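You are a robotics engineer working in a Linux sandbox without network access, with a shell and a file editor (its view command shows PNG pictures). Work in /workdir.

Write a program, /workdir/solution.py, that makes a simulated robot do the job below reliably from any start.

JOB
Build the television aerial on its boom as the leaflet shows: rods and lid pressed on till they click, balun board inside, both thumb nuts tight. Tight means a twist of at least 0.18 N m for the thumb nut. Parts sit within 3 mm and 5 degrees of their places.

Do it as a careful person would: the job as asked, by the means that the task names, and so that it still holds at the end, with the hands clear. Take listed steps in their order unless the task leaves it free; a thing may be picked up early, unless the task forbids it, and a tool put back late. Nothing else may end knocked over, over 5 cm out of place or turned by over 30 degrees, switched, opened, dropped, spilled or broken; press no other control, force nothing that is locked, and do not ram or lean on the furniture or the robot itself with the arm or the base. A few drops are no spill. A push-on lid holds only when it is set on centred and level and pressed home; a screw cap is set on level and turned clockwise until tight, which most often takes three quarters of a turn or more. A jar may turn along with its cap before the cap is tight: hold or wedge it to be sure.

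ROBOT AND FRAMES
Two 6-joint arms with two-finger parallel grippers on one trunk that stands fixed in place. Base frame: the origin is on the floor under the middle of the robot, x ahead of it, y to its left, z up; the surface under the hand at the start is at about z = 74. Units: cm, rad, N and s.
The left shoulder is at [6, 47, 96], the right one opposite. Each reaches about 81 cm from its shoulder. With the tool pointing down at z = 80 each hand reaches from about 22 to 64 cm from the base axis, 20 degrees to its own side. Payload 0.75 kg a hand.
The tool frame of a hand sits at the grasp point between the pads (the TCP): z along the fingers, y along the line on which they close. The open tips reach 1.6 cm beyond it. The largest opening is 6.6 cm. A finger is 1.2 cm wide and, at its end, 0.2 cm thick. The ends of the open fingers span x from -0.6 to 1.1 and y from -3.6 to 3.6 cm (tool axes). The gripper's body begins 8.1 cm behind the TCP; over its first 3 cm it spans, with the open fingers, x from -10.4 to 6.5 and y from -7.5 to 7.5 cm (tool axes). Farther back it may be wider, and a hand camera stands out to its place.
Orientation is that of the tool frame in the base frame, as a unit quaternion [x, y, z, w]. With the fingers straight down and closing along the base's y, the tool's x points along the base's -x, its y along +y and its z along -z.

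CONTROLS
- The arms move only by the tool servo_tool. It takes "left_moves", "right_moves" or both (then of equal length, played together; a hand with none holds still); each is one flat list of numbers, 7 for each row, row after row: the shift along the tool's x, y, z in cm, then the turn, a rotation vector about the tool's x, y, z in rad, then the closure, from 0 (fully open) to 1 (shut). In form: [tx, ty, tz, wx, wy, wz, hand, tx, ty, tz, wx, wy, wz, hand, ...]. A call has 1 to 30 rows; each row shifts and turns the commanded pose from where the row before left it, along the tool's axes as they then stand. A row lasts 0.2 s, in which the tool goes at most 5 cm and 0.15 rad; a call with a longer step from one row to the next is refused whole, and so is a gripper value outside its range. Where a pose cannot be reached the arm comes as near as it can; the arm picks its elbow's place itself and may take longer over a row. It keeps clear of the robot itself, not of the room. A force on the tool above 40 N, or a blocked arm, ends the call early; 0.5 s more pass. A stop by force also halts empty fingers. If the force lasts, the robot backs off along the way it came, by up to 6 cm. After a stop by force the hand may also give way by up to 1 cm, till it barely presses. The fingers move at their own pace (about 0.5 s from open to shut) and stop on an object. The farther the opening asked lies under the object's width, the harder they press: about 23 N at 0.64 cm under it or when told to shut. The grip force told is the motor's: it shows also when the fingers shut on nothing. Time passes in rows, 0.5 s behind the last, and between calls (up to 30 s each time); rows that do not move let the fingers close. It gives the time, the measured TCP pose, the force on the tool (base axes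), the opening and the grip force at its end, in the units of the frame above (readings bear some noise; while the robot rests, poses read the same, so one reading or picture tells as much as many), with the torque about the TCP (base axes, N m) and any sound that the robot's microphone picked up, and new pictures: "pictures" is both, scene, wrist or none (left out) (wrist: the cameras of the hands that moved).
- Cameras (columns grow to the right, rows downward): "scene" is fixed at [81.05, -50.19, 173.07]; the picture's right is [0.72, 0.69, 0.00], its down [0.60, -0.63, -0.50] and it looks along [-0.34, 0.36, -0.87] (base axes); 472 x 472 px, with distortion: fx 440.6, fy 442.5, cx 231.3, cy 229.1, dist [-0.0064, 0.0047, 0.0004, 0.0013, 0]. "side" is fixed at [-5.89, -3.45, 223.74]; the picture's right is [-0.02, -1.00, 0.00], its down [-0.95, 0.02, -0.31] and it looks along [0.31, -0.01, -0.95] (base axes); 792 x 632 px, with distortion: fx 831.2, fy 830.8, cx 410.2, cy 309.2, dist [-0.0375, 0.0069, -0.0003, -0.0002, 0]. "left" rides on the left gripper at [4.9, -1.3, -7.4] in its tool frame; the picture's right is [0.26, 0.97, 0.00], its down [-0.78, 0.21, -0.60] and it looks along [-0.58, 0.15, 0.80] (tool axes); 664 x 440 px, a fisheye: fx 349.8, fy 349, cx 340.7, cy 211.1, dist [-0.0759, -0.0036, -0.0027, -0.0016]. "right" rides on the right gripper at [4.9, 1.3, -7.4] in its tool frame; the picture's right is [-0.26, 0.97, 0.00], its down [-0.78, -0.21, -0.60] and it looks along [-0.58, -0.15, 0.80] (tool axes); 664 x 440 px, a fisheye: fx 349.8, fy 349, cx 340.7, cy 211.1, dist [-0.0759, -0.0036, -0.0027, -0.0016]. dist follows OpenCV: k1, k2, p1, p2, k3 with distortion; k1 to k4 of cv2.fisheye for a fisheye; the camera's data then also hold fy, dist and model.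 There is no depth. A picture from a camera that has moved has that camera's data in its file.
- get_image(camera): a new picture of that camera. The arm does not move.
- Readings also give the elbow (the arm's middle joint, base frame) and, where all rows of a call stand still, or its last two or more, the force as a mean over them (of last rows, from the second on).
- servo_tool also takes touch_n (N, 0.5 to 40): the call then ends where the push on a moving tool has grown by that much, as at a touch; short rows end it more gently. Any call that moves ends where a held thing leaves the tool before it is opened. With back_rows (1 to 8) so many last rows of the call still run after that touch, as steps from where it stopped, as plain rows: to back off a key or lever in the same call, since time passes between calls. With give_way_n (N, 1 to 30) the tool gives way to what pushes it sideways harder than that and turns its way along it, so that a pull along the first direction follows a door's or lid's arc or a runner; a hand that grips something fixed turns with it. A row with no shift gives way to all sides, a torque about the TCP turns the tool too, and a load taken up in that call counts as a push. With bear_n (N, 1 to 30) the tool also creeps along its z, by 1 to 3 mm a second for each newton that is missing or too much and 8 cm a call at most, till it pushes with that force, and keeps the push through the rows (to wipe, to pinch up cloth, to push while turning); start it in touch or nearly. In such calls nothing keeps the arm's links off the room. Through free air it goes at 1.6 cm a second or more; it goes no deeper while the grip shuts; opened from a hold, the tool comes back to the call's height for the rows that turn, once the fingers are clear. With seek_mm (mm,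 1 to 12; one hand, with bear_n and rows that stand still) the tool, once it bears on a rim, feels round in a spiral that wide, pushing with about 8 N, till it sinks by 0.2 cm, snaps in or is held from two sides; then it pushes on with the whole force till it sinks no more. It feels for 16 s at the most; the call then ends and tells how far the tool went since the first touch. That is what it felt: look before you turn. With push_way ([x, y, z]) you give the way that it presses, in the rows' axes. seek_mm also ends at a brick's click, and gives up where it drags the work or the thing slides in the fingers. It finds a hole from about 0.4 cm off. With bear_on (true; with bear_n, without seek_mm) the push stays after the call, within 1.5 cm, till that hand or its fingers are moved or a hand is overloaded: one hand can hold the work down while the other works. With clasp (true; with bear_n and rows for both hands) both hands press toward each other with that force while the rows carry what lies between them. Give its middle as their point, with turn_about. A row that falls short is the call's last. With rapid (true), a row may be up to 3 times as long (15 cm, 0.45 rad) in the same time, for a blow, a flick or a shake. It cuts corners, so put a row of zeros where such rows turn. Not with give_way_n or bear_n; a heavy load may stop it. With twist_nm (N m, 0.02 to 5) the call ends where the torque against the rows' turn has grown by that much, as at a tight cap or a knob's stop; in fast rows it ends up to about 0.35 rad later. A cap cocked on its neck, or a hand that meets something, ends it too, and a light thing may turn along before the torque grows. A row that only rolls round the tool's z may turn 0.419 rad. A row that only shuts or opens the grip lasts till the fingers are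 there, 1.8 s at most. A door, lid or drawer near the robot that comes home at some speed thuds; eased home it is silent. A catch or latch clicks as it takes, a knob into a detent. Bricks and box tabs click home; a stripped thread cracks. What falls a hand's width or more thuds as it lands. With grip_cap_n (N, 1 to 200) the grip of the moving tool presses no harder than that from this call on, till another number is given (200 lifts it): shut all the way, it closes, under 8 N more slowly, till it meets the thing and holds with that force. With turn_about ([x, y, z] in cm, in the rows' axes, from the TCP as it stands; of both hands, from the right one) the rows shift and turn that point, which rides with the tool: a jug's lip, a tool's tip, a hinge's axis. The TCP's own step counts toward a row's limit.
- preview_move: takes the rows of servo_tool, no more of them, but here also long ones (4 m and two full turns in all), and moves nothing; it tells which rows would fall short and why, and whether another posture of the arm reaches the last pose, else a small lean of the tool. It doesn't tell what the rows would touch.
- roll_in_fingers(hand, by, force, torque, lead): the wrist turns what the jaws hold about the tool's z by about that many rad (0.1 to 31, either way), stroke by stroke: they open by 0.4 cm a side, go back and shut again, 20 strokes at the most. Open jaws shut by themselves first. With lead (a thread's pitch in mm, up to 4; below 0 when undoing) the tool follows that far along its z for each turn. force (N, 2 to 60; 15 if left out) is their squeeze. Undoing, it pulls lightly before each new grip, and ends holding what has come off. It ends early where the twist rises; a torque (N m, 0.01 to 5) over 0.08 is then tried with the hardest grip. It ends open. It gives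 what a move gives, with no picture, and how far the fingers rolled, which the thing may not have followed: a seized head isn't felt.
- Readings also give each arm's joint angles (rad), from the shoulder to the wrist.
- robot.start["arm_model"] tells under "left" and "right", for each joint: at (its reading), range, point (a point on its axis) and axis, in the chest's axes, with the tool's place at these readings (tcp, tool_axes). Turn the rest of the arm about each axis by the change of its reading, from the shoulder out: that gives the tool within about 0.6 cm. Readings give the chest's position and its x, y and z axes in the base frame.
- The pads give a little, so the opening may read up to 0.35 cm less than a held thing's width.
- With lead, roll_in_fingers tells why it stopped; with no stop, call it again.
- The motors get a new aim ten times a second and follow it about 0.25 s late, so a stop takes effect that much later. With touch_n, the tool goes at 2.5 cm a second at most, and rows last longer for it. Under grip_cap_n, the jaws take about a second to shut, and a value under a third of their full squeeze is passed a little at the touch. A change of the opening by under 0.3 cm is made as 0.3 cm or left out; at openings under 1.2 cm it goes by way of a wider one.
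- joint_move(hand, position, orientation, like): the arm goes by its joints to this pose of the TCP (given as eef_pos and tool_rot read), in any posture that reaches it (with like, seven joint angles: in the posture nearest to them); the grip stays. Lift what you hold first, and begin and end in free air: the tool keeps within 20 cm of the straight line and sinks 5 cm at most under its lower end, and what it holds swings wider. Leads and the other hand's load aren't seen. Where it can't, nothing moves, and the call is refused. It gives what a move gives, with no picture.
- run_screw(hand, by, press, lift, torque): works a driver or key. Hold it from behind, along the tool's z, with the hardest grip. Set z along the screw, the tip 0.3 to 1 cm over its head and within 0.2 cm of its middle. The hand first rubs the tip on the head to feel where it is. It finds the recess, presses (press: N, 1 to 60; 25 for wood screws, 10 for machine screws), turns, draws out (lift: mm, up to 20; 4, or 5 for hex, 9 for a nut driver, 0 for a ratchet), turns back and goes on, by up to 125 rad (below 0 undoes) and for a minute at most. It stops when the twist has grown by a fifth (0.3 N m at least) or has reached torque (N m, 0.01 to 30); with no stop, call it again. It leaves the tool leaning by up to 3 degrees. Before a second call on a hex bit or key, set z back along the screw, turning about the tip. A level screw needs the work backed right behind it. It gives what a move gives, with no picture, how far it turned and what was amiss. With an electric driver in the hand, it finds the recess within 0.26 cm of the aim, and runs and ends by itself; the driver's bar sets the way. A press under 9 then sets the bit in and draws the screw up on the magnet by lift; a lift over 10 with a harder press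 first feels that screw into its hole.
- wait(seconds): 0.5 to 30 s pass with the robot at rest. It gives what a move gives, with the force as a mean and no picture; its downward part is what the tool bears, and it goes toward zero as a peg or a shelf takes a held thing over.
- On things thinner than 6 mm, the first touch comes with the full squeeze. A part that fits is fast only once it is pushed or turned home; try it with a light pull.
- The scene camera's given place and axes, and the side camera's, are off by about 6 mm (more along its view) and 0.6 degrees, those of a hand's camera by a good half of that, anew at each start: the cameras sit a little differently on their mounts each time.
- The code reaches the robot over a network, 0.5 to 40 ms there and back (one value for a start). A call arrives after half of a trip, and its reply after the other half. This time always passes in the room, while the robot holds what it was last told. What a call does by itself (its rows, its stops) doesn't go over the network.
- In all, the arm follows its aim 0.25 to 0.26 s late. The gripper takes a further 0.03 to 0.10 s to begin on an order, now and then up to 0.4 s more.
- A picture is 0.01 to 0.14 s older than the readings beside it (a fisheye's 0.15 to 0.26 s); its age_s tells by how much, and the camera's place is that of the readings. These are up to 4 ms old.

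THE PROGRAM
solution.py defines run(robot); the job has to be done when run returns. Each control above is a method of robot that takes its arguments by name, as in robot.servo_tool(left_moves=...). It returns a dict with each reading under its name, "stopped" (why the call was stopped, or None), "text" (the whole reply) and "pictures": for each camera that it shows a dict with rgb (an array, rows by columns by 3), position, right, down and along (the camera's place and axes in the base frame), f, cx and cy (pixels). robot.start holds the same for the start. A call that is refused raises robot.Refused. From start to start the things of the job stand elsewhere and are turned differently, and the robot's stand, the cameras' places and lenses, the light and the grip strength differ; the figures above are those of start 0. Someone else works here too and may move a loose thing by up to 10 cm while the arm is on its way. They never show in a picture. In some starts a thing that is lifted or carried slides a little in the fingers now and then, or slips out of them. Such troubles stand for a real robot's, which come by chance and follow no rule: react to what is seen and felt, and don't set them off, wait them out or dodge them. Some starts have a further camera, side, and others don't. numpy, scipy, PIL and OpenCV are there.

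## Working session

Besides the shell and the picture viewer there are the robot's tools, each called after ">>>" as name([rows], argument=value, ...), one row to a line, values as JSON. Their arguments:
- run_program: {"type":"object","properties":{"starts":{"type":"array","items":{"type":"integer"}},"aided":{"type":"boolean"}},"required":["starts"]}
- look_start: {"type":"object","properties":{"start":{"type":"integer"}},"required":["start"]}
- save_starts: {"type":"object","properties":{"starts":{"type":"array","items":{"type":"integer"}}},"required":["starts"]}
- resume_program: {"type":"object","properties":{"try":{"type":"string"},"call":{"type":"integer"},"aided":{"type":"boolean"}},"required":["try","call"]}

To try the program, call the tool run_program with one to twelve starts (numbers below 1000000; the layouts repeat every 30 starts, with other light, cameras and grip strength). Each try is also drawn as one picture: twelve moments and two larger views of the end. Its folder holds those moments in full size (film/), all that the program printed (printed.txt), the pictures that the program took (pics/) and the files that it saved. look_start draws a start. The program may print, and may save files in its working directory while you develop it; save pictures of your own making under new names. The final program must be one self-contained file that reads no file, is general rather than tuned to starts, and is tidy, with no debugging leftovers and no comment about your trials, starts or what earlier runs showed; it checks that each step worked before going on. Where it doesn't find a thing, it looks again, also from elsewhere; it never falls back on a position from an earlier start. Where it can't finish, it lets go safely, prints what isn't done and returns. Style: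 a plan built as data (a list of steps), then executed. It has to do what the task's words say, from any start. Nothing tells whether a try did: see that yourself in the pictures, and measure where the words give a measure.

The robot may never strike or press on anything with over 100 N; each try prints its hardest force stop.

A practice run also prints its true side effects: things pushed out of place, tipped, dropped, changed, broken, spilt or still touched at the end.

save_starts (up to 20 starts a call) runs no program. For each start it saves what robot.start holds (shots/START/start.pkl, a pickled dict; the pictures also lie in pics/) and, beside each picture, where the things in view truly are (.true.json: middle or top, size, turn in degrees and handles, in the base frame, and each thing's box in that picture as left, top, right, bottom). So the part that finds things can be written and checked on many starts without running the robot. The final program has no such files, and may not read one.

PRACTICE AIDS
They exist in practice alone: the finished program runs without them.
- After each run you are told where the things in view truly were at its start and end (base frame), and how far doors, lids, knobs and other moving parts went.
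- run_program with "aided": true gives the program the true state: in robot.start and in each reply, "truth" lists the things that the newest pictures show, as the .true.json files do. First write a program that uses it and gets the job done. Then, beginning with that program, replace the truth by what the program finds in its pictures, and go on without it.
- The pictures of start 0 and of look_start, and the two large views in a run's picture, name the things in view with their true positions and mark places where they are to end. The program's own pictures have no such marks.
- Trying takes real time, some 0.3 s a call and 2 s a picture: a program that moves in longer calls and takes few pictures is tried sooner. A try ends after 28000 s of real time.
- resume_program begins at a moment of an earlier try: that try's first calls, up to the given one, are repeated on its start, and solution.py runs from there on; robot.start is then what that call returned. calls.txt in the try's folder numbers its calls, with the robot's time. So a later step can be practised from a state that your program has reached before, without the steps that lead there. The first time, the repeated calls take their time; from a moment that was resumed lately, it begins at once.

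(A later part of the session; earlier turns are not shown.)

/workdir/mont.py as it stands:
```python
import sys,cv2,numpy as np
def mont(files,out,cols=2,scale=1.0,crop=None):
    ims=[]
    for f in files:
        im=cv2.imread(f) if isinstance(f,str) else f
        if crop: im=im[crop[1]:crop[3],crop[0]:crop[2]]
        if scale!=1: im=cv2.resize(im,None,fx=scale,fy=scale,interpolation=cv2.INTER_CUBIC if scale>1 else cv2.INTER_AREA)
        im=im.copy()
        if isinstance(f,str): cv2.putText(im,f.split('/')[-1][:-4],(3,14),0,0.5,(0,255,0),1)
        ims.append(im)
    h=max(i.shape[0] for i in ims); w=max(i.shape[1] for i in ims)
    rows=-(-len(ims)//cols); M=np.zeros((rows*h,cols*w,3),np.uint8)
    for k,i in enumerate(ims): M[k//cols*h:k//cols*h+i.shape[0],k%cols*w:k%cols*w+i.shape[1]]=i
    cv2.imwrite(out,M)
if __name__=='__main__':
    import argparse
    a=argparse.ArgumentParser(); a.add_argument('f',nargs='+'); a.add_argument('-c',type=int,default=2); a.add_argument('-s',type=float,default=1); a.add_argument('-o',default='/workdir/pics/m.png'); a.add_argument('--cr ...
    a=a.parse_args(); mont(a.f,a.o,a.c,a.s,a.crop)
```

```bash
cd /workdir && cat src/d_view.py src/e_fit.py
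```

```text
# ------------------------------------------------------------------ pictures


def sample(image, uv):
    """The image's values at these (fractional) pixels."""
    flat = np.asarray(uv, np.float32).reshape(-1, 2)
    padded = np.zeros((-(-max(len(flat), 1) // 256) * 256, 2), np.float32)
    padded[:len(flat)] = flat
    values = cv2.remap(image, padded.reshape(-1, 256, 2), None, cv2.INTER_LINEAR, borderMode=cv2.BORDER_REPLICATE)
    return values.reshape(len(padded), -1)[:len(flat)].reshape(np.shape(uv)[:-1] + image.shape[2:])


def camera_pose(picture):
    return frame(picture['position'], picture['down'], picture['along'])


def colour_maps(rgb):
    """How well each pixel suits each of the colours, from 0 to 1."""
    hsv = cv2.cvtColor(cv2.GaussianBlur(rgb, (0, 0), 0.7).astype(np.float32) / 255, cv2.COLOR_RGB2HSV)
    h, s, v = hsv.transpose(2, 0, 1)

    def hue(middle, full, none):
        return ramp(np.abs((h - middle + 180) % 360 - 180), none, full)

    blue = hue(213, 15, 30) * ramp(s, 0.13, 0.26)
    table = hue(40, 12, 22) * ramp(s, 0.06, 0.14) * ramp(s, 0.55, 0.45)
    plain = ramp(s, 0.32, 0.2) * (1 - np.maximum(blue, table))
    white = ramp(v, 0.72, 0.85) * ramp(s, 0.32, 0.2) * (1 - blue) * (1 - table * ramp(v, 0.97, 0.9))
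    maps = dict(blue=blue, unblue=1 - blue,
                orange=hue(20, 9, 14) * ramp(s + 0.2 * ramp(v, 0.9, 1), 0.35, 0.5),
                red=hue(0, 7, 12) * ramp(s, 0.35, 0.55),
                yellow=np.maximum(hue(54, 12, 20) * ramp(s + 0.2 * ramp(h, 48, 56) * ramp(v, 0.8, 0.9), 0.4, 0.52), 0.7 * white),
                green=hue(145, 25, 45) * ramp(s, 0.1, 0.25),
                metal=np.maximum(plain * ramp(v, 0.1, 0.25), white),
                black=ramp(v, 0.5, 0.3) * np.maximum(ramp(s, 0.4, 0.25), ramp(v, 0.12, 0.06)),
                grey=np.maximum(plain, white),
                hole=ramp(v, 0.8, 0.5))
    return np.array([maps[name] for name in COLOURS])


class View:
    """A picture with its lens, its camera's pose, its usable pixels and how well each pixel suits each colour."""

    def __init__(self, picture):
        self.camera = camera_pose(picture)
        self.focal = np.array([picture['f'], picture.get('fy', picture['f'])], float)
        self.centre = np.array([picture['cx'], picture['cy']], float)
        self.dist = np.array(picture.get('dist', np.zeros(5)), float)
        self.fisheye = picture.get('model') == 'fisheye'
        self.rgb = np.asarray(picture['rgb'])
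        tone = cv2.GaussianBlur(np.log(self.rgb.astype(np.float32) + 25), (0, 0), 0.6)
        self.tone = 2.0 * tone - 1.2 * tone.mean(2, keepdims=True)
        self.suits = colour_maps(self.rgb).astype(np.float16)
        self.clear = np.zeros(self.rgb.shape[:2], bool)
        self.clear[4:-4, 4:-4] = True
        if self.fisheye:
            v, u = np.indices(self.clear.shape)
            self.clear &= np.hypot(u - self.centre[0], v - self.centre[1]) < 0.92 * self.focal[0]

    def pixels(self, p):
        """Where points given in the camera's frame fall."""
        k, r = self.dist, np.hypot(p[..., 0], p[..., 1]) + 1e-9
        if self.fisheye:
            t = np.minimum(np.arctan2(r, p[..., 2]), 1.4)
            bent = t * (1 + np.polyval(np.r_[k[::-1], 0], t * t))
        else:
            t = np.minimum(r / np.maximum(p[..., 2], 1e-3), 1.5)
            bent = t * (1 + k[0] * t ** 2 + k[1] * t ** 4)
        return p[..., :2] * (bent / r)[..., None] * self.focal + self.centre

    def pixel_jacobian(self, p):
        here = self.pixels(p)
        return np.stack([(self.pixels(p + 1e-3 * axis) - here) / 1e-3 for axis in np.eye(3)], axis=-1)

    def rays(self, uv):
        K = np.array([[self.focal[0], 0, self.centre[0]], [0, self.focal[1], self.centre[1]], [0, 0, 1]])
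        undistort = cv2.fisheye.undistortPoints if self.fisheye else cv2.undistortPoints
        flat = undistort(np.asarray(uv, float).reshape(-1, 1, 2), K, self.dist)[:, 0]
        return unit(np.column_stack([flat, np.ones(len(flat))]))

    def index(self, uv):
        h, w = self.clear.shape
        return np.clip(uv[..., 1] + 0.5, 0, h - 1).astype(int), np.clip(uv[..., 0] + 0.5, 0, w - 1).astype(int)

    def usable(self, uv):
        return self.clear[self.index(uv)]

    def silhouette(self, pieces, T, margin=0):
        """The pixels that the pieces, at T in the camera's frame, cover."""
        mask = np.zeros(self.clear.shape, np.uint8)
        for piece in pieces:
            a, b = piece.corners[np.array(np.triu_indices(len(piece.corners), 1))]
            steps = int(np.clip(norm(a - b).max() / 1.5, 1, 30)) if len(piece.corners) < 20 else 0
            p = carry(T, np.linspace(a, b, steps + 1).reshape(-1, 3) if steps else piece.corners)
            p = p[p[:, 2] > 0.25 * norm(p)]
            if len(p) > 2:
                cv2.fillConvexPoly(mask, cv2.convexHull(self.pixels(p).round().astype(np.int32)), 1)
        return cv2.dilate(mask, np.ones((2 * margin + 1,) * 2, np.uint8)) > 0

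    def discount(self, ground, size):
        """Makes a plain colour count for nothing where wide patches of it lie outside this ground."""
        kernel = np.ones((size | 1,) * 2, np.uint8)
        for name in ('yellow', 'metal', 'black', 'grey'):
            suits = self.suits[COLOURS.index(name)]
            wide = cv2.morphologyEx(cv2.blur(suits.astype(np.float32), (5, 5)), cv2.MORPH_OPEN, kernel)
            suits -= suits * (suits < 0.75 if name == 'yellow' else 1) * wide / 2 * ~ground

    def edges_across(self, uv, normal, reach, colour, rim, most=4):
        """The likeliest edges on a short line across each point: their offsets and strengths."""
        steps = np.arange(-reach - 3, reach + 4)
        line = uv[:, None] + steps[:, None] * normal[:, None]
        side = 1.5 * (normal[:, ::-1] * [1, -1])[:, None]
        left, middle, right = (sample(self.tone, line + s * side) for s in (-1, 0, 1))
        tone = (left + middle + right) / 3
        across = np.linalg.norm(tone[:, 2:] - tone[:, :-2], axis=2)
        slant = np.linalg.norm(left - right, axis=2)[:, 1:-1]
        a, b, c = across[:, 1:-3], across[:, 2:-2], across[:, 3:-1]
        strength = ramp(b, 0.03, 0.25) ** 0.7 * ramp(slant[:, 2:-2] / (b + 1e-6), 1.2, 0.5) * ((b > a) & (b >= c))
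        offset = steps[3:-3] + np.clip(0.5 * (a - c) / np.minimum(a - 2 * b + c, -1e-6), -0.5, 0.5)
        rows, columns = self.index(line)
        suits = self.suits[colour[:, None], rows, columns]
        inside, outside = suits[:, 1:-5], suits[:, 5:-1]
        strength *= (0.15 + 0.85 * inside) * np.where(rim[:, None], 1 - 0.5 * outside, 0.5)
        strength *= self.clear[rows, columns][:, 3:-3]
        best = np.argsort(-strength, axis=1)[:, :most]
        return np.take_along_axis(offset, best, 1), np.take_along_axis(strength, best, 1)


# ------------------------------------------------- fitting shapes to pictures


class Belief:
    """A pose that pictures may correct, unless it comes without a covariance."""

    def __init__(self, T, covariance=None):
        self.T, self.prior, self.covariance = T, T, covariance
        self.info = None if covariance is None else np.linalg.inv(covariance)


Sight = namedtuple('Sight', 'view camera shape body')


def relative(sight):
    return inv(sight.camera.T) @ sight.body.T


def colour_score(sight, most=250):
    """How many pixels that the shape would fill have its colours, less those that have not."""
    shape, view, T = sight.shape, sight.view, relative(sight)
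    every = -(-len(shape.face) // most)
    p = carry(T, shape.face[::every])
    facing = np.maximum(-(p * (shape.normal[::every] @ np.swapaxes(T[..., :3, :3], -1, -2))).sum(-1), 0)
    pixels = every * shape.area[::every] * facing / norm(p) ** 3 * view.focal[0] ** 2
    rows, columns = view.index(view.pixels(p))
    gain = 2 * view.suits[shape.face_colour[::every], rows, columns].astype(np.float32) - 1
    return (pixels * gain * view.clear[rows, columns]).sum(-1)


def search(sights, belief, scales=(1, 0.6, 0.35, 0.2), count=250, most=250, worth=30, seed=0):
    """Moves the belief, within its doubt, to where the shapes' colours suit the pictures best."""
    root, random = np.linalg.cholesky(belief.covariance), np.random.default_rng(seed)
    best = np.linalg.solve(root, log6(inv(belief.prior) @ belief.T))
    for scale in scales:
        trials = np.vstack([best, best + scale * random.normal(size=(count, 6))])
        belief.T = belief.prior @ exp6(trials @ root.T)
        score = sum(colour_score(sight, most) for sight in sights) - 0.5 * worth * (trials ** 2).sum(1)
        best = trials[score.argmax()]
    belief.T = belief.prior @ exp6(root @ best)
    return score.max()


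def in_sight(sight, points, others):
    """Which points (camera frame) are in the picture and behind neither fingers nor other things."""
    clear = sight.view.usable(sight.view.pixels(points))
    for other in others:
        if other.view is sight.view and other is not sight and clear.any():
            back = inv(relative(other))
            eye, p = back[:3, 3], carry(back, points)
            along = p - eye
            t = np.clip((along @ (other.shape.centre - eye)) / (along * along).sum(1), 0, 1)
            near = clear & (np.linalg.norm(eye + t[:, None] * along - other.shape.centre, axis=1) < other.shape.radius)
            if near.any():
                clear[near] = ~other.shape.hides(eye, p[near] - 0.15 * unit(along[near]), 0.03)
    return clear


def edge_points(sight, others):
    """The shape's visible edge points: camera frame place, pixel, outward normal in the picture."""
    shape, view, T = sight.shape, sight.view, relative(sight)
    index, rim = shape.outline(inv(T)[:3, 3])
    p = carry(T, shape.edge[index])
    keep = in_sight(sight, p, others)
    index, rim, p = index[keep], rim[keep], p[keep]
    uv, J = view.pixels(p), view.pixel_jacobian(p)
    along = np.einsum('nij,nj->ni', J, shape.tangent[index] @ T[:3, :3].T)
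    out = np.einsum('nij,nj->ni', J, (shape.side1[index] + shape.side2[index]) @ T[:3, :3].T)
    normal = unit(along[:, ::-1] * [1, -1])
    normal *= np.where((normal * out).sum(1) < 0, -1, 1)[:, None]
    weight = np.clip(np.linalg.norm(along, axis=1) * shape.spacing[index] / 6, 0, 1.5)
    return index, rim, p, uv, normal, np.einsum('ni,nij->nj', normal, J), weight


def fit(sights, reaches=(8, 4, 3), covers=()):
    """Moves the beliefs till the shapes' edges lie on edges of the pictures.

    Gives each sight's share of supported edge points and their number, and leaves on each belief the
    covariance that remains."""
    free = []
    for belief in [b for s in sights for b in (s.camera, s.body)]:
        if belief.info is not None and not any(belief is b for b in free):
            free.append(belief)
    slot = {id(b): slice(6 * k, 6 * k + 6) for k, b in enumerate(free)}
    size, everything = 6 * len(free), list(sights) + list(covers)
    for reach in reaches:
        rows, offsets, strengths, weights, owner = [], [], [], [], []
        for k, sight in enumerate(sights):
            index, rim, p, uv, normal, slope, weight = edge_points(sight, everything)
            J = np.zeros((len(p), size))
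            if id(sight.camera) in slot:
                J[:, slot[id(sight.camera)]] = -np.hstack([slope, np.cross(p, slope)])
            if id(sight.body) in slot:
                local = slope @ relative(sight)[:3, :3]
                J[:, slot[id(sight.body)]] = np.hstack([local, np.cross(sight.shape.edge[index], local)])
            offset, strength = sight.view.edges_across(uv, normal, reach, sight.shape.edge_colour[index], rim)
            rows.append(J), offsets.append(offset), strengths.append(strength)
            weights.append(weight), owner.append(np.full(len(p), k))
        J, offset, strength, weight, owner = map(np.concatenate, (rows, offsets, strengths, weights, owner))
        prior, pull = np.zeros((size, size)), np.zeros(size)
        for b in free:
            prior[slot[id(b)], slot[id(b)]] = b.info
            pull[slot[id(b)]] = b.info @ log6(inv(b.T) @ b.prior)
        step = np.zeros(size)
        for sigma in np.geomspace(0.6 * reach, max(0.7, 0.15 * reach), 8):
            share = strength * np.exp(-0.5 * ((offset - (J @ step)[:, None]) / sigma) ** 2)
            share /= share.sum(1, keepdims=True) + 0.08
            trust = weight * 0.25 / max(sigma, 1.0) ** 2
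            H = J.T @ (J * (trust * share.sum(1))[:, None]) + prior
            step = np.linalg.solve(H, J.T @ (trust * (share * offset).sum(1)) + pull)
        for b in free:
            b.T = b.T @ exp6(step[slot[id(b)]])
    covariance = np.linalg.inv(H)
    for b in free:
        b.covariance = covariance[slot[id(b)], slot[id(b)]]
    hit = (strength * (np.abs(offset - (J @ step)[:, None]) < 1.3)).max(1) > 0.15
    total = np.bincount(owner, weight, len(sights))
    return np.bincount(owner, weight * hit, len(sights)) / np.maximum(total, 1e-6), total
```

```bash
cd /workdir && cat src/f_arm.py src/g_plan.py
```

```text
# ---------------------------------------------------------------------- arms

UPPER_ARM, FOREARM, HAND_LENGTH = np.array([6.0, 0, 30]), 30.0, 19.97
JOINT_LOW = np.array([-2.0, -1.5, 0.5, -2.9, 0.25, -2.95])
JOINT_HIGH = np.array([2.0, 1.2, 2.9, 2.9, 2.12, 2.95])

# An arm's errors: its stand (shift, turn), its joints' zeros, their give under load, its camera's seat.
STAND, ZEROS, GIVE, SEAT = (slice(6 * k, 6 * k + 6) for k in range(4))
ERROR_SPREAD = np.r_[1.5, 1.5, 0.7, np.r_[0.5, 0.5, 1.0, 1.5, 1.5, 1.5, 4, 4, 4, 0, 0.1, 0.2, 0.6, 0.6, 0] * DEG,
                     0.25, 0.25, 0.25, np.full(3, 0.3 * DEG)]
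LEVERS = np.array([50.0, 50, 35, 20, 20, 10])


class Kinematics:
    """An arm's joints and poses, as it reads them and as they truly are."""

    def __init__(self, start, side):
        self.side, self.sign = side, -1 if side == 'left' else 1
        self.shoulder = np.add(start['chest position'], start['arm_model'][side]['point'][1])
        self.mount = inv(self.read_pose(start)) @ camera_pose(start['pictures'][side])
        self.error, self.doubt = np.zeros(len(ERROR_SPREAD)), np.diag(ERROR_SPREAD ** 2)

    def read_pose(self, reply):
        return pose(reply[self.side + '_eef_pos'], Rotation.from_quat(reply[self.side + '_tool_rot']).as_matrix())

    def links(self, q):
        """The frames after each joint; the last one lies at the grasp point."""
        q = np.moveaxis(q, -1, 0)
        moves = [(self.shoulder, self.sign * Z), (0 * Z, Y), (UPPER_ARM, Y), (FOREARM * Z, self.sign * Z),
                 (0 * Z, Y), (HAND_LENGTH * Z, self.sign * Z)]
        return list(itertools.accumulate((shifted(turn(axis, a), p) for (p, axis), a in zip(moves, q)), np.matmul))

    def forward(self, q):
        return self.links(q)[-1]

    def inverse(self, T):
        """The joints for a pose, elbow up; NaN where it lies out of reach."""
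        wrist = T[..., :3, 3] - HAND_LENGTH * T[..., :3, 2] - self.shoulder
        heading, out, up = np.arctan2(wrist[..., 1], wrist[..., 0]), norm(wrist[..., :2]), wrist[..., 2]
        length, crook, far = norm(UPPER_ARM), np.arctan2(UPPER_ARM[0], UPPER_ARM[2]), norm(wrist)
        cosine = (length ** 2 + far ** 2 - FOREARM ** 2) / (2 * length * far)
        upper = np.arctan2(out, up) - np.arccos(np.minimum(cosine, 1))
        fore = np.arctan2(out - length * np.sin(upper), up - length * np.cos(upper))
        M = (turn(Y, -fore) @ turn(Z, -heading) @ T)[..., :3, :3]
        q = np.stack([self.sign * heading, upper - crook, fore - upper + crook,
                      self.sign * np.arctan2(M[..., 1, 2], M[..., 0, 2]), np.arccos(np.clip(M[..., 2, 2], -1, 1)),
                      self.sign * np.arctan2(M[..., 2, 1], -M[..., 2, 0])], axis=-1)
        return np.where(cosine[..., None] > 1, np.nan, q)

    @staticmethod
    def loads(q):
        """Roughly, the torque of the arm's own weight on each joint (N m)."""
        _, upper, elbow, roll, pitch, _ = np.moveaxis(q, -1, 0)
        out, up = np.sin(upper + elbow), np.cos(upper + elbow)
        at_elbow = 3.4 * out + 0.66 * (out * np.cos(pitch) + up * np.sin(pitch) * np.cos(roll))
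        at_roll = -0.66 * out * np.sin(pitch) * np.sin(roll)
        at_pitch = 0.66 * (up * np.sin(pitch) + out * np.cos(pitch) * np.cos(roll))
        return np.stack([0 * out, at_elbow + 6.2 * np.sin(upper + 0.2), at_elbow, at_roll, at_pitch, 0 * out], axis=-1)

    def stand(self, error):
        return pose(self.shoulder) @ exp6(error[..., STAND]) @ pose(-self.shoulder)

    def tool_at(self, q, error=None):
        """Where the tool truly is when the joints read q."""
        e = self.error if error is None else error
        return self.stand(e) @ self.forward(q + e[..., ZEROS] + e[..., GIVE] * self.loads(q))

    def camera_at(self, q, error=None):
        e = self.error if error is None else error
        return self.tool_at(q, e) @ self.mount @ exp6(e[..., SEAT])

    def joints_for(self, T):
        """The readings at which the tool truly is at T; NaN where that is beyond a joint's range."""
        true = self.inverse(inv(self.stand(self.error)) @ T)
        q = true - self.error[ZEROS]
        q = q - self.error[GIVE] * self.loads(q)
        fits = ((q > JOINT_LOW) & (q < JOINT_HIGH)).all(-1, keepdims=True)
        return np.where(fits, q, np.nan)

    def camera_slope(self, q):
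        """How the camera's pose changes with each of the errors."""
        nudged = self.camera_at(q, self.error + 1e-4 * np.eye(len(self.error)))
        return log6(inv(self.camera_at(q)) @ nudged).T / 1e-4

    def learn(self, slope, expected, seen, left):
        """Kalman step: a pose with this slope and expected covariance was seen off by so much, with what is left."""
        gain = self.doubt @ slope.T @ np.linalg.inv(expected)
        self.error = self.error + gain @ seen
        self.doubt = self.doubt - gain @ (expected - left) @ gain.T


class Arm(Kinematics):
    """Moves an arm whose joints trail their command by friction."""

    def __init__(self, robot, side):
        super().__init__(robot.start, side)
        self.robot, self.closure, self.sounds = robot, 0.0, ''
        self.lag = 1e-3 * np.array([[6.0, 16, 6, 10, 6, 6], [-6, -5, -9, -10, -3, -6]])
        self.take(robot.start)
        self.command = self.q.copy()

    def take(self, reply):
        self.reply, self.q = reply, self.inverse(self.read_pose(reply))
        self.width, self.force = reply[self.side + '_width'], np.array(reply[self.side + '_ft_force'])
        return reply

    @property
    def tool(self):
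        return self.tool_at(self.q)

    def play(self, commands, **options):
        """Sends the command through these joint postures, one row each."""
        poses = self.forward(np.vstack([self.command, commands]))
        rows = np.column_stack([log6(inv(poses[:-1]) @ poses[1:]), np.full(len(commands), self.closure)])
        for first in range(0, len(rows), 30):
            moves = {self.side + '_moves': rows[first:first + 30].ravel().tolist()}
            if self.take(self.robot.servo_tool(**moves, **options))['stopped']:
                self.command = self.q.copy()
                return False
        self.command = np.array(commands[-1])
        return True

    def follow(self, postures, speed=4.5, free=True, **options):
        """Goes through the postures, easing in and out, with the command ahead of each joint by its friction."""
        knots = np.vstack([self.q, postures])
        fine = np.vstack([knots[:1]] + [np.linspace(a, b, 13)[1:] for a, b in zip(knots, knots[1:])])
        poses = self.forward(fine)
        far, turned = gap(poses[:-1], poses[1:])
        along = np.r_[0, np.cumsum(np.maximum(far / speed, turned / 0.13) + 1e-9)]
        rows = np.arange(int(np.ceil(along[-1] + (2 if along[-1] > 1 else 0))))
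        pace = np.minimum(np.minimum((rows + 1) / 2, (rows[::-1] + 0.5) / 2), 1)
        path = np.column_stack([np.interp(np.cumsum(pace) / pace.sum() * along[-1], along, joint) for joint in fine.T])
        trail, way, commands = self.q - self.command, np.zeros(6), []
        for a, b in zip(np.vstack([self.q, path]), path):
            way = np.where(np.abs(b - a) > 1e-5, np.sign(b - a), way)
            trail = np.where(way > 0, self.lag[1], np.where(way < 0, self.lag[0], trail))
            commands.append(b - trail)
        arrived = self.play(self.within_a_row(commands), **options)
        if arrived and free:
            for lag, driven in zip(self.lag, (way < 0, way > 0)):
                lag += 0.7 * driven * (np.clip(self.q - self.command, -0.04, 0.04) - lag)
        return arrived

    def settle(self, T, within=0.1, tries=4):
        """Nudges the joints till the tool rests at T."""
        goal = self.joints_for(T)
        for _ in range(tries):
            far, turned = gap(self.tool, T)
            if far < within and turned < 0.12 * within:
                break
            self.follow([np.where(np.abs(goal - self.q) * LEVERS < 0.35 * within, self.q, goal)])

    def within_a_row(self, commands):
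        """Splits those steps that are longer than a row may be."""
        knots = np.vstack([self.command, commands])
        poses = self.forward(knots)
        far, turned = gap(poses[:-1], poses[1:])
        parts = np.maximum(np.ceil(np.maximum(far / 4.9, turned / 0.145)), 1).astype(int)
        return np.vstack([np.linspace(a, b, n + 1)[1:] for a, b, n in zip(knots, knots[1:], parts)])


# ------------------------------------------------------- free room and routes

MOST_LEAN, LONGEST_REACH, MAP_SIZE = 62 * DEG, 59.9, (260, 140)
Hop = namedtuple('Hop', 'arm grasp source target')
Chain = namedtuple('Chain', 'first hops cost')


def ground(p):
    """The height of the board or the table under points in the board's frame."""
    return np.where((np.abs(p[..., :2]) < BOARD_SIZE / 2).all(-1), 0, -BOARD_THICK)


def raised(T, height):
    return shifted(T, np.multiply.outer(height, Z))


class Space:
    """The room that the table, the leaflet behind the board and the given things (shape, pose) leave."""

    def __init__(self, board, things):
        self.board, self.back = board, inv(board)
        self.cloud = np.vstack([carry(board, BOARD.edge)] + [carry(T, shape.cloud) for shape, T in things])

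    def clearance(self, body, T, floor=True):
        p = carry(self.back @ T, body.corners)
        leaflet = (0.85 * (20 + 0.6 * p[:, 2] - p[:, 1]))[np.abs(p[:, 0]) < 37].min(initial=9)
        return min(leaflet, (p[:, 2] - ground(p)).min() if floor else 9, body.clearance((self.cloud - T[:3, 3]) @ T[:3, :3]))

    def arm_clearance(self, arm, q, T, width):
        room = self.clearance(hand_solid(width), T)
        wrist = T[:3, 3] - HAND_LENGTH * T[:3, 2]
        if wrist[2] < BOARD_TOP + 21:
            forearm, p = arm.links(q)[2][:3, 3] - wrist, self.cloud - wrist
            room = min(room, norm(p - np.outer(np.clip(p @ forearm / FOREARM ** 2, 0, 1), forearm)).min() - 4.5)
        return room

    def free(self, arm, q, need, width, load=None):
        """Whether the arm and its load (shape, pose in the tool's frame) have the needed room in all these postures."""
        if np.isnan(q).any():
            return False
        return all(self.arm_clearance(arm, joints, T, width) > room
                   and (load is None or self.clearance(load[0], T @ load[1]) > room)
                   for joints, T, room in zip(q, arm.tool_at(q), np.broadcast_to(need, len(q))))

    def ways_out(self, arm, T):
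        home = unit((arm.shoulder - T[:3, 3]) * [1, 1, 0])
        return [unit(way) for way in (Z + 0.15 * home, Z - 2 * T[:3, 2], Z + home, Z - X, 0.4 * Z - X)]

    def can_leave(self, arm, T, width, load=None):
        steps = np.array([2, 4, 6.5, 9, 12])
        return any(self.free(arm, arm.joints_for(shifted(T, np.outer(steps, way))), 0.4 + 0.06 * steps, width, load)
                   for way in self.ways_out(arm, T))

    def route(self, arm, start, end, width, load=None):
        """Postures that lead clear of everything, and as low as may be, from one posture to another."""
        A, B = arm.tool_at(start), arm.tool_at(end)

        def clear(knots, need):
            knots = np.array(knots)
            if np.isnan(knots).any():
                return False
            parts = [np.linspace(a, b, int(norm((b - a) * LEVERS) / 2.5) + 2)[1:] for a, b in zip(knots, knots[1:])]
            q = np.vstack(parts)
            away = np.minimum(norm((q - start) * LEVERS), norm((q - end) * LEVERS))
            q, away = q[away > 0.5], away[away > 0.5]
            return self.free(arm, q, np.minimum(need, tight + 0.07 * away), width, load)

        def exits(q, T):
            """Straight ways out of a posture, by the height that they reach."""
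            found = [(T[2, 3], [q])]
            for way in self.ways_out(arm, T):
                knots = [q]
                for step in arm.joints_for(shifted(T, np.outer(np.arange(3, 25, 3), way))):
                    if not clear([knots[-1], step], 0.9):
                        break
                    knots = knots + [step]
                    found.append((T[2, 3] + 3 * (len(knots) - 1) * way[2], knots))
            return found

        tight = min([0.35] + [self.arm_clearance(arm, q, T, width) for q, T in ((start, A), (end, B))]
                    + [self.clearance(load[0], T @ load[1]) for T in (A, B) if load]) - 0.1
        if clear([start, end], 1.3):
            return [end]
        pairs = list(itertools.product(exits(start, A), exits(end, B)))
        pairs.sort(key=lambda p: len(p[0][1]) + len(p[1][1]) + 0.25 * abs(p[0][0] - p[1][0]))
        tried = set()
        for (za, out), (zb, back) in pairs:
            key = round(za / 2.5), round(zb / 2.5)
            if key not in tried and clear([out[-1], back[-1]], 1.3):
                return out[1:] + back[::-1]
            tried.add(key)
        return None

    @staticmethod
    def cells(p):
        """The index of points (board's frame) in a map of the work area."""
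        return tuple(np.clip(p[..., k] / 0.5 + n / 2 + 0.5, 0, n - 1).astype(int) for k, n in enumerate(MAP_SIZE))

    def heights(self):
        p, heights = carry(self.back, self.cloud), np.zeros(MAP_SIZE, np.float32)
        np.maximum.at(heights, self.cells(p), p[:, 2])
        return cv2.dilate(heights, np.ones((3, 3), np.uint8))

    def overhead(self, points, T):
        """How high the lowest of the points, carried by each pose, lies above whatever is under it."""
        p = carry((self.back @ T).astype(np.float32), points)
        return (p[..., 2] - self.heights[self.cells(p)]).min(-1)

    def open_places(self, kind, arms, near, count):
        """Poses in which the part could lie on the board, clear of things and well within reach, with their costs."""
        x, y = (a.ravel() for a in np.meshgrid(np.arange(-40.5, 41, 1.5), np.arange(-13.5, 13, 1.5)))
        grid = np.column_stack([x, y, 0 * x])
        lying = np.concatenate([kind.attitudes(rest, 15) for rest in kind.rests])
        distance = 0.5 * cv2.distanceTransform((self.heights < 0.3).astype(np.uint8), cv2.DIST_L2, 5)
        outline = carry(lying, kind.shape.cloud[np.unique((kind.shape.cloud / 2.5).round(), axis=0, return_index=True)[1]])
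        room = distance[self.cells(grid[:, None, None] + outline)].min(-1)
        far = np.array([norm(carry(self.board, grid)[:, :2] - arm.shoulder[:2]) for arm in arms])
        cost = 0.4 * np.maximum(6.5 - distance[self.cells(grid)], 0) + 0.15 * np.maximum(far.min(0) - 52, 0)
        cost += 0.02 * norm(grid[:, None] - carry(self.back, near)).min(1) + 0.4 * (np.abs(y) > 12.5)
        cost = cost + 100 * (room.max(1) < 1.3)
        places, costs = [np.zeros((0, 4, 4))], [[]]
        for k in range(count):
            i = (cost + (k % 3 > 0) * 0.3 * np.maximum(far.max(0) - 56, 0)).argmin()
            if cost[i] < 100:
                fits = room[i] >= 1.3
                places.append(self.board @ shifted(lying[fits], grid[i]))
                costs.append(cost[i] + 1.5 * ramp(room[i, fits], 3, 1.3))
                cost[norm(grid - grid[i]) < (2.9 if count < 50 else 2)] += 100
        return np.concatenate(places), np.concatenate(costs)


def strain(arm, T):
    """How awkward these tool poses are for the arm; infinite where it cannot take them."""
    q = arm.joints_for(T)
    reach = norm(T[..., :3, 3] - HAND_LENGTH * T[..., :3, 2] - arm.stand(arm.error)[:3] @ np.r_[arm.shoulder, 1])
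    cost = 1.5 * (angle(T[..., :3, 2], -Z) / (45 * DEG)) ** 2 + 3 * ramp(reach, 55, 60) ** 2
    cost += 2 * ramp(np.minimum(q - JOINT_LOW, JOINT_HIGH - q).min(-1), 0.3, 0) + 0.1 * np.abs(q[..., 5])
    return np.where(np.isnan(cost) | (reach > LONGEST_REACH), np.inf, cost)


def useful_grasps(arms, kind, sources, most=24):
    """The good holds, and of the makeshift ones the few best that can be had where the parts lie."""
    makeshift, found = [g for g in kind.grasps if g.penalty >= 3], []
    for (P, around), arm in itertools.product(sources if makeshift else [], arms):
        tools = P @ np.array([g.T for g in makeshift])
        cost = strain(arm, tools) + [g.penalty for g in makeshift] + np.where(angle(tools[:, :3, 2], -Z) < MOST_LEAN, 0, np.inf)
        usable = (makeshift[i] for i in cost.argsort()[:np.isfinite(cost).sum()]
                  if around.clearance(hand_solid(makeshift[i].opening), tools[i]) > 0.2)
        found += itertools.islice(usable, most // len(sources))
    return [g for g in kind.grasps if g.penalty < 3] + found


def plan_hops(arms, kind, sources, goals, space, shunned=(), spots=24, budget=400):
    """The cheapest chain of carries that takes a part from one of the sources to one of the goals.

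    Sources and goals each come with the space around them. In between, the part is set down on the board to be
    taken anew. Places and holds form a graph, whose links are checked for room only when a chain uses them."""
    ends, fixed = sources + goals, len(sources) + len(goals)
    places, toll = space.open_places(kind, arms, np.array([T[:3, 3] for T, _ in ends]), spots)
    places, toll = np.concatenate([[T for T, _ in ends], places]), np.r_[np.zeros(fixed), toll / 2]
    is_goal = (np.arange(len(places)) >= len(sources)) & (np.arange(len(places)) < fixed)
    grasps = useful_grasps(arms, kind, sources)
    held = np.array([g.T for g in grasps])
    limit = np.where(is_goal[:, None], [(g.lean or -1) * DEG for g in grasps], MOST_LEAN)
    at, by = np.nonzero(-places[:, 2, :3] @ held[:, :3, 2].T > np.where(limit < 0, 2, np.cos(limit)))
    tools, keep = places[at] @ held[by], at < fixed
    for opening in {g.opening for g in grasps}:
        these = np.array([g.opening == opening for g in grasps])[by]
        keep[these] |= space.overhead(hand_solid(opening).corners, tools[these]) > 0.25
    at, by, tools = at[keep], by[keep], tools[keep]
    base = 5 + toll[at] + np.array([g.penalty for g in grasps])[by] / 2
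    cost = np.concatenate([base + strain(arm, tools) * np.where(is_goal[at], 2, 1) for arm in arms])
    at, hold = np.tile(at, len(arms)), np.concatenate([by + k * len(grasps) for k in range(len(arms))])
    at, hold, cost = (a[np.isfinite(cost)] for a in (at, hold, cost))
    size = len(places) + len(arms) * len(grasps)
    graph = csr_matrix((cost, (at, len(places) + hold)), shape=(size, size))

    def parts(node):
        k, g = divmod(node - len(places), len(grasps))
        return arms[k], grasps[g]

    def extra_cost(place, node):
        """What a link costs on top for want of room."""
        (arm, grasp), P = parts(node), places[place]
        T, load = P @ grasp.T, (kind.shape, inv(grasp.T))
        around = ends[place][1] if place < fixed else space
        opening = min(grasp.opening, grasp.width + 0.8) if is_goal[place] else grasp.opening
        q = arm.joints_for(np.array([T, T @ pose(-2.5 * Z)]))
        if np.isnan(q).any() or not around.free(arm, q[1:], 0.25, opening):
            return np.inf
        room = around.arm_clearance(arm, q[0], T, opening)
        if room < 0.2 or place >= fixed and around.clearance(kind.shape, raised(P, 0.1), floor=False) < 0.8:
            return np.inf
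        if not (around.can_leave(arm, T @ pose(-2.5 * Z), opening)
                and around.can_leave(arm, raised(T, kind.depth if is_goal[place] else 0), grasp.width, load)):
            return np.inf
        return 4 * ramp(room, 0.5, 0.2) + 6 * sum(a is arm and max(gap(S, T)) < 0.5 for a, S in shunned)

    checked = set()
    for _ in range(budget):
        far, before, _ = dijkstra(graph, False, range(len(sources)), True, min_only=True, limit=200)
        chain = [len(sources) + far[len(sources):fixed].argmin()]
        if np.isinf(far[chain[0]]):
            return None
        while chain[0] >= len(sources):
            chain.insert(0, before[chain[0]])
        links = [(min(pair), max(pair)) for pair in zip(chain, chain[1:])]
        fresh = [link for link in sorted(links) if link not in checked]
        if not fresh:
            hops = [Hop(*parts(node), places[a], places[b]) for a, node, b in zip(chain[::2], chain[1::2], chain[2::2])]
            return Chain(chain[0], hops, far[chain[-1]])
        for link in fresh:
            checked.add(link)
            graph[link] += extra_cost(*link)
    return None


def plan_harder(*problem, **options):
    return plan_hops(*problem, **options) or plan_hops(*problem, **options, spots=80, budget=800)
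```

```bash
cd /workdir && cat dev/lib.py dev/harness.py dev/stub.py dev/board0.py dev/collect.py
```

```text
import sys,glob,json; sys.path.append('/workdir')
for _f in sorted(glob.glob('/workdir/src/*.py'))+['/workdir/dev/harness.py']: exec(compile(open(_f).read(),_f,'exec'))
from mont import mont
def loadlog(run):
    L=pickle.load(open(glob.glob('/workdir/runs/%s*/log.pkl'%run)[0],'rb'))
    for e in L:
        for p in (e['r'].get('pictures') or {}).values():
            if p['rgb'].ndim<3: p['rgb']=cv2.imdecode(p['rgb'],1)
    return L
def loadstart(k): return pickle.load(open('/workdir/shots/%d/start.pkl'%k,'rb'))
def truth(k):
    T={}
    for c in('scene','side','left','right'):
        for t in json.load(open('/workdir/shots/%d/pics/000_%s.true.json'%(k%30,c)))['things']: T[json.dumps({a:b for a,b in t.items() if 'box' not in a},sort_keys=True)]=t
    return list(T.values())
def big(rgb,s=2,g=0.75): return cv2.resize((255*(rgb[:,:,::-1]/255.)**g).astype(np.uint8),None,fx=s,fy=s,interpolation=cv2.INTER_CUBIC)
def dots(im,uv,s,col=(0,255,0),r=6):
    for u in (np.asarray(uv)+0.5)*s-0.5:
        if np.abs(u).max()<5000: cv2.circle(im,(int(round(u[0]*8)),int(round(u[1]*8))),r,col,-1,cv2.LINE_AA,3)
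    return im
def commands(L):
    """per entry: side, q before, q after, command before, command after, rows"""
    K={s:Kinematics(L[0]['r'],s) for s in('left','right')}; C={s:K[s].read_pose(L[0]['r']) for s in K}; Q={s:K[s].inverse(C[s]) for s in K}; out=[]
    for i,e in enumerate(L):
        for s in K:
            c0=K[s].inverse(C[s]); n=0
            if e['call']=='joint_move' and e['args']['hand']==s: C[s]=pose(e['args']['position'],Rotation.from_quat(e['args']['orientation']).as_matrix()); n=-1
            elif s+'_moves' in e['args']:
                for r in np.reshape(e['args'][s+'_moves'],(-1,7)): C[s]=C[s]@exp6(r[:6]); n+=1
            if n:
                q=K[s].inverse(K[s].read_pose(e['r'])); out.append(dict(i=i,side=s,q0=Q[s],q=q,c0=c0,c=K[s].inverse(C[s]),n=n,F=e['r'][s+'_ft_force'],M=e['r'][s+'_wrist_torque'],K=K[s])); Q[s]=q
    return out
def logviews(L):
    out=[]
    for p,e in zip(L,L[1:]):
        for n in e['notes']:
            if 'view' in n:
                s=n['view']; v=View(e['r']['pictures'][s]); v.side=s; v.width=p['r'][s+'_width']; v.reply=p['r']; v.wild=n.get('wild'); out.append(v)
    return out
def overlay(v,things,s=1.0,g=0.7,col=(0,255,0),im=None,camera=None):
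    if im is None: im=big(v.rgb,s,g)
    cam=Belief(v.camera if camera is None else camera); S=[Sight(v,cam,sh,Belief(T)) for sh,T in things]
    for x in S: dots(im,edge_points(x,S)[3],s,col)
    return im


# ---- development harness
import pickle, time, io, os
np.set_printoptions(suppress=True, linewidth=200, precision=3)
class Rec:
    """robot proxy that logs every call"""
    def __init__(s, robot):
        s._r = robot; s.start = robot.start; s.Refused = robot.Refused; s.log = [dict(call='start', args={}, r=robot.start, notes=[])]
    def __getattr__(s, name):
        f = getattr(s._r, name)
        def g(**kw):
            t = time.time(); r = f(**kw); s.log.append(dict(call=name, args=kw, r=r, notes=[], real=time.time() - t)); return r
        return g
    def note(s, **kw): s.log[-1]['notes'].append(kw)
    def save(s):
        L = []
        for e in s.log:
            r = dict(e['r']); 
            if r.get('pictures'): r['pictures'] = {k: dict(p, rgb=cv2.imencode('.png', p['rgb'])[1]) for k, p in r['pictures'].items()}
            L.append(dict(e, r=r))
        pickle.dump(L, open('log.pkl', 'wb'))
import sys,runpy,pickle,numpy as np,os
os.chdir('/tmp'); G=runpy.run_path('/workdir/solution.py'); Rotation=G['Rotation']
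class Robot:
    class Refused(Exception): pass
    def __init__(s,k):
        s.start=pickle.load(open('/workdir/shots/%d/start.pkl'%k,'rb')); s.r=dict(s.start); s.K={h:G['Kinematics'](s.start,h) for h in('left','right')}; s.T={h:s.K[h].read_pose(s.start) for h in s.K}; s.t=0
    def rep(s):
        r=dict(s.r,pictures={},t=s.t)
        for h in s.T: r[h+'_eef_pos']=s.T[h][:3,3].tolist(); r[h+'_tool_rot']=Rotation.from_matrix(s.T[h][:3,:3]).as_quat().tolist()
        return r
    def servo_tool(s,**kw):
        for h in s.T:
            if h+'_moves' in kw:
                R=np.reshape(kw[h+'_moves'],(-1,7)); assert len(R)<=30 and np.isfinite(R).all(); s.t+=0.2*len(R)+0.5
                for r in R: assert np.linalg.norm(r[:3])<=5 and np.linalg.norm(r[3:6])<=0.15,r; s.T[h]=s.T[h]@G['exp6'](r[:6])
        return s.rep()
    def joint_move(s,hand,position,orientation,like=None): s.T[hand]=G['pose'](position,Rotation.from_quat(orientation).as_matrix()); return s.rep()
    def get_image(s,camera): return dict(pictures={camera:s.start['pictures'][camera]})
for k in sys.argv[1:]:
    r=Robot(int(k)); G['run'](r); print('time',r.t)
BOARD_TOP, BOARD_SIZE = 74.8, np.array([90.0, 34.0])

def find_board(view):
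    """The board's pose from a fixed camera: a blue rectangle with table around it."""
    best = (-np.inf, None)
    blue, table = view.suits[:2]
    gain = (blue - table) * view.clear
    step, half = 0.5, np.array([85, 50])
    u, v = np.meshgrid(np.arange(-half[0], half[0], step), np.arange(-half[1], half[1], step))
    inner, outer = (tuple(int(n) for n in size / step + 1) for size in (BOARD_SIZE, BOARD_SIZE + 8))
    for yaw in np.arange(-120, -59, 1.5) * DEG:
        plane = shifted(turn(Z, yaw), [48, 0, BOARD_TOP])
        flat = sample(gain, view.pixels(carry(inv(view.camera) @ plane, np.column_stack([u.ravel(), v.ravel(), 0 * u.ravel()])))).reshape(u.shape)
        score = 2 * cv2.boxFilter(flat, -1, inner, normalize=False) - cv2.boxFilter(flat, -1, outer, normalize=False)
        at = np.unravel_index(score.argmax(), score.shape)
        if score[at] > best[0]:
            best = score[at], plane @ pose([u[at], v[at], 0])
    return best[1]
DOWN = turn(Y, np.pi)
def attitudes():
    out = []
    for lean, toward in [(0, 0)] + list(itertools.product((15, 30, 45), range(0, 360, 30))):
        tilt = turn([-np.sin(toward * DEG), np.cos(toward * DEG), 0], -lean * DEG)
        out.append(tilt @ turn(Z, np.arange(0, 360, 30) * DEG) @ DOWN)
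    return np.concatenate(out)
ATT = attitudes()
def viewpoints(arm, target, distance):
    eye = arm.mount[:3, 3]; gaze = unit(5.4 * Z - eye)
    T = shifted(ATT, target - carry(ATT, eye + distance * gaze))
    q = arm.joints_for(T); ok = ~np.isnan(q[:, 0])
    return T[ok], q[ok], T[ok][:, :3, :3] @ gaze
def run(robot):
    robot = Rec(robot); rng = np.random.default_rng(int(abs(robot.start['left_eef_pos'][0]) * 100))
    B = find_board(View(robot.start['pictures']['scene'])); c = B[:3, 3]
    arms = {s: Arm(robot, s) for s in ('left', 'right')}
    def park(a): a.follow([a.joints_for(shifted(DOWN, [30, -a.sign * 47, 105]))])
    def up(a, z=101):
        T = a.tool; q = a.joints_for(shifted(T, max(0, z - T[2, 3]) * Z)); return a.q if np.isnan(q[0]) else q
    for a in arms.values():
        q = a.joints_for(shifted(DOWN, [30, -a.sign * 45, 105])); T = a.forward(q)
        a.take(robot.joint_move(hand=a.side, position=T[:3, 3].tolist(), orientation=Rotation.from_matrix(T[:3, :3]).as_quat().tolist()))
        a.command = q; print(a.side, 'after joint_move', (a.q - q) * 1000, a.reply['t'])
    robot.get_image(camera='scene')
    for a in arms.values():
        s = -a.sign
        specs = [(-7, 12, 0, 36, 0), (-7, 36, 60, 34, 0), (8, 36, 150, 34, 0), (8, 12, -60, 34, 0), (0, 22, -120, 30, 0), (0, 4, 100, 30, 0)]
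        specs += [(0, rng.uniform(0, 27), rng.uniform(-180, 180), 19, 1) for _ in range(7)]
        for k, (dx, dy, az, dist, wild) in enumerate(specs):
            target = c + [dx, s * dy, 9 * wild]
            T, q, d = viewpoints(a, target, dist)
            radial = unit((target - a.shoulder) * [1, 1, 0]); want = rot(s * az * DEG * Z) @ radial
            cost = angle(d, -Z) + 0.7 * angle(-T[:, :3, 0] * [1, 1, 0], want)
            if wild: cost = -angle(T[:, :3, 2], -Z) + rng.random(len(T)) * 0.5
            corners = carry(T, list(itertools.product((-10.4, 6.5), (-7.5, 7.5), (-8, -11))) + [(0, 0, 1.6), (0, 3.6, 1.6), (0, -3.6, 1.6), (0, 0, -20)])
            cost += 100 * (corners[:, :, 2].min(1) < 89.5) + 100 * (corners[:, :, 0].max(1) > c[0] + 17)
            i = cost.argmin()
            if cost[i] > 50: continue
            a.closure = (0, 0.5, 0, 0.25, 0.7, 0, 0.85)[k % 7]
            above = a.joints_for(shifted(T[i], max(0, 101 - T[i][2, 3]) * Z))
            a.follow([up(a), q[i] if np.isnan(above[0]) else above, q[i]])
            e = [np.r_[gap(a.tool, T[i])]]
            if k % 2:
                for _ in range(3): a.settle(T[i], within=0.05, tries=1); e.append(np.r_[gap(a.tool, T[i])])
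            robot.note(errs=e, lag=a.lag.copy())
            robot.get_image(camera=a.side); robot.note(view=a.side, wild=wild)
        a.closure = 0; a.follow([up(a)]); park(a)
        print(a.side, a.lag * 1000)
    if abs(robot.start['left_eef_pos'][0] - 27.93) < 0.1:
        L, R = arms['left'], arms['right']
        Tr = frame([32, -14, 99], [-1, 0, 0], [0, np.sin(55 * DEG), -np.cos(55 * DEG)])
        if Tr[2, 0] > 0: Tr = Tr @ turn(Z, np.pi)
        R.follow([R.joints_for(Tr)])
        for k, yaw in enumerate((0, 45, 90, 180, 270, 90)):
            L.closure = 0.6 if k == 5 else 0
            L.follow([L.joints_for(shifted(turn(Z, yaw * DEG) @ DOWN, [32, 14, 91]))]); robot.get_image(camera='right'); robot.note(gripper=1)
    robot.save()
```

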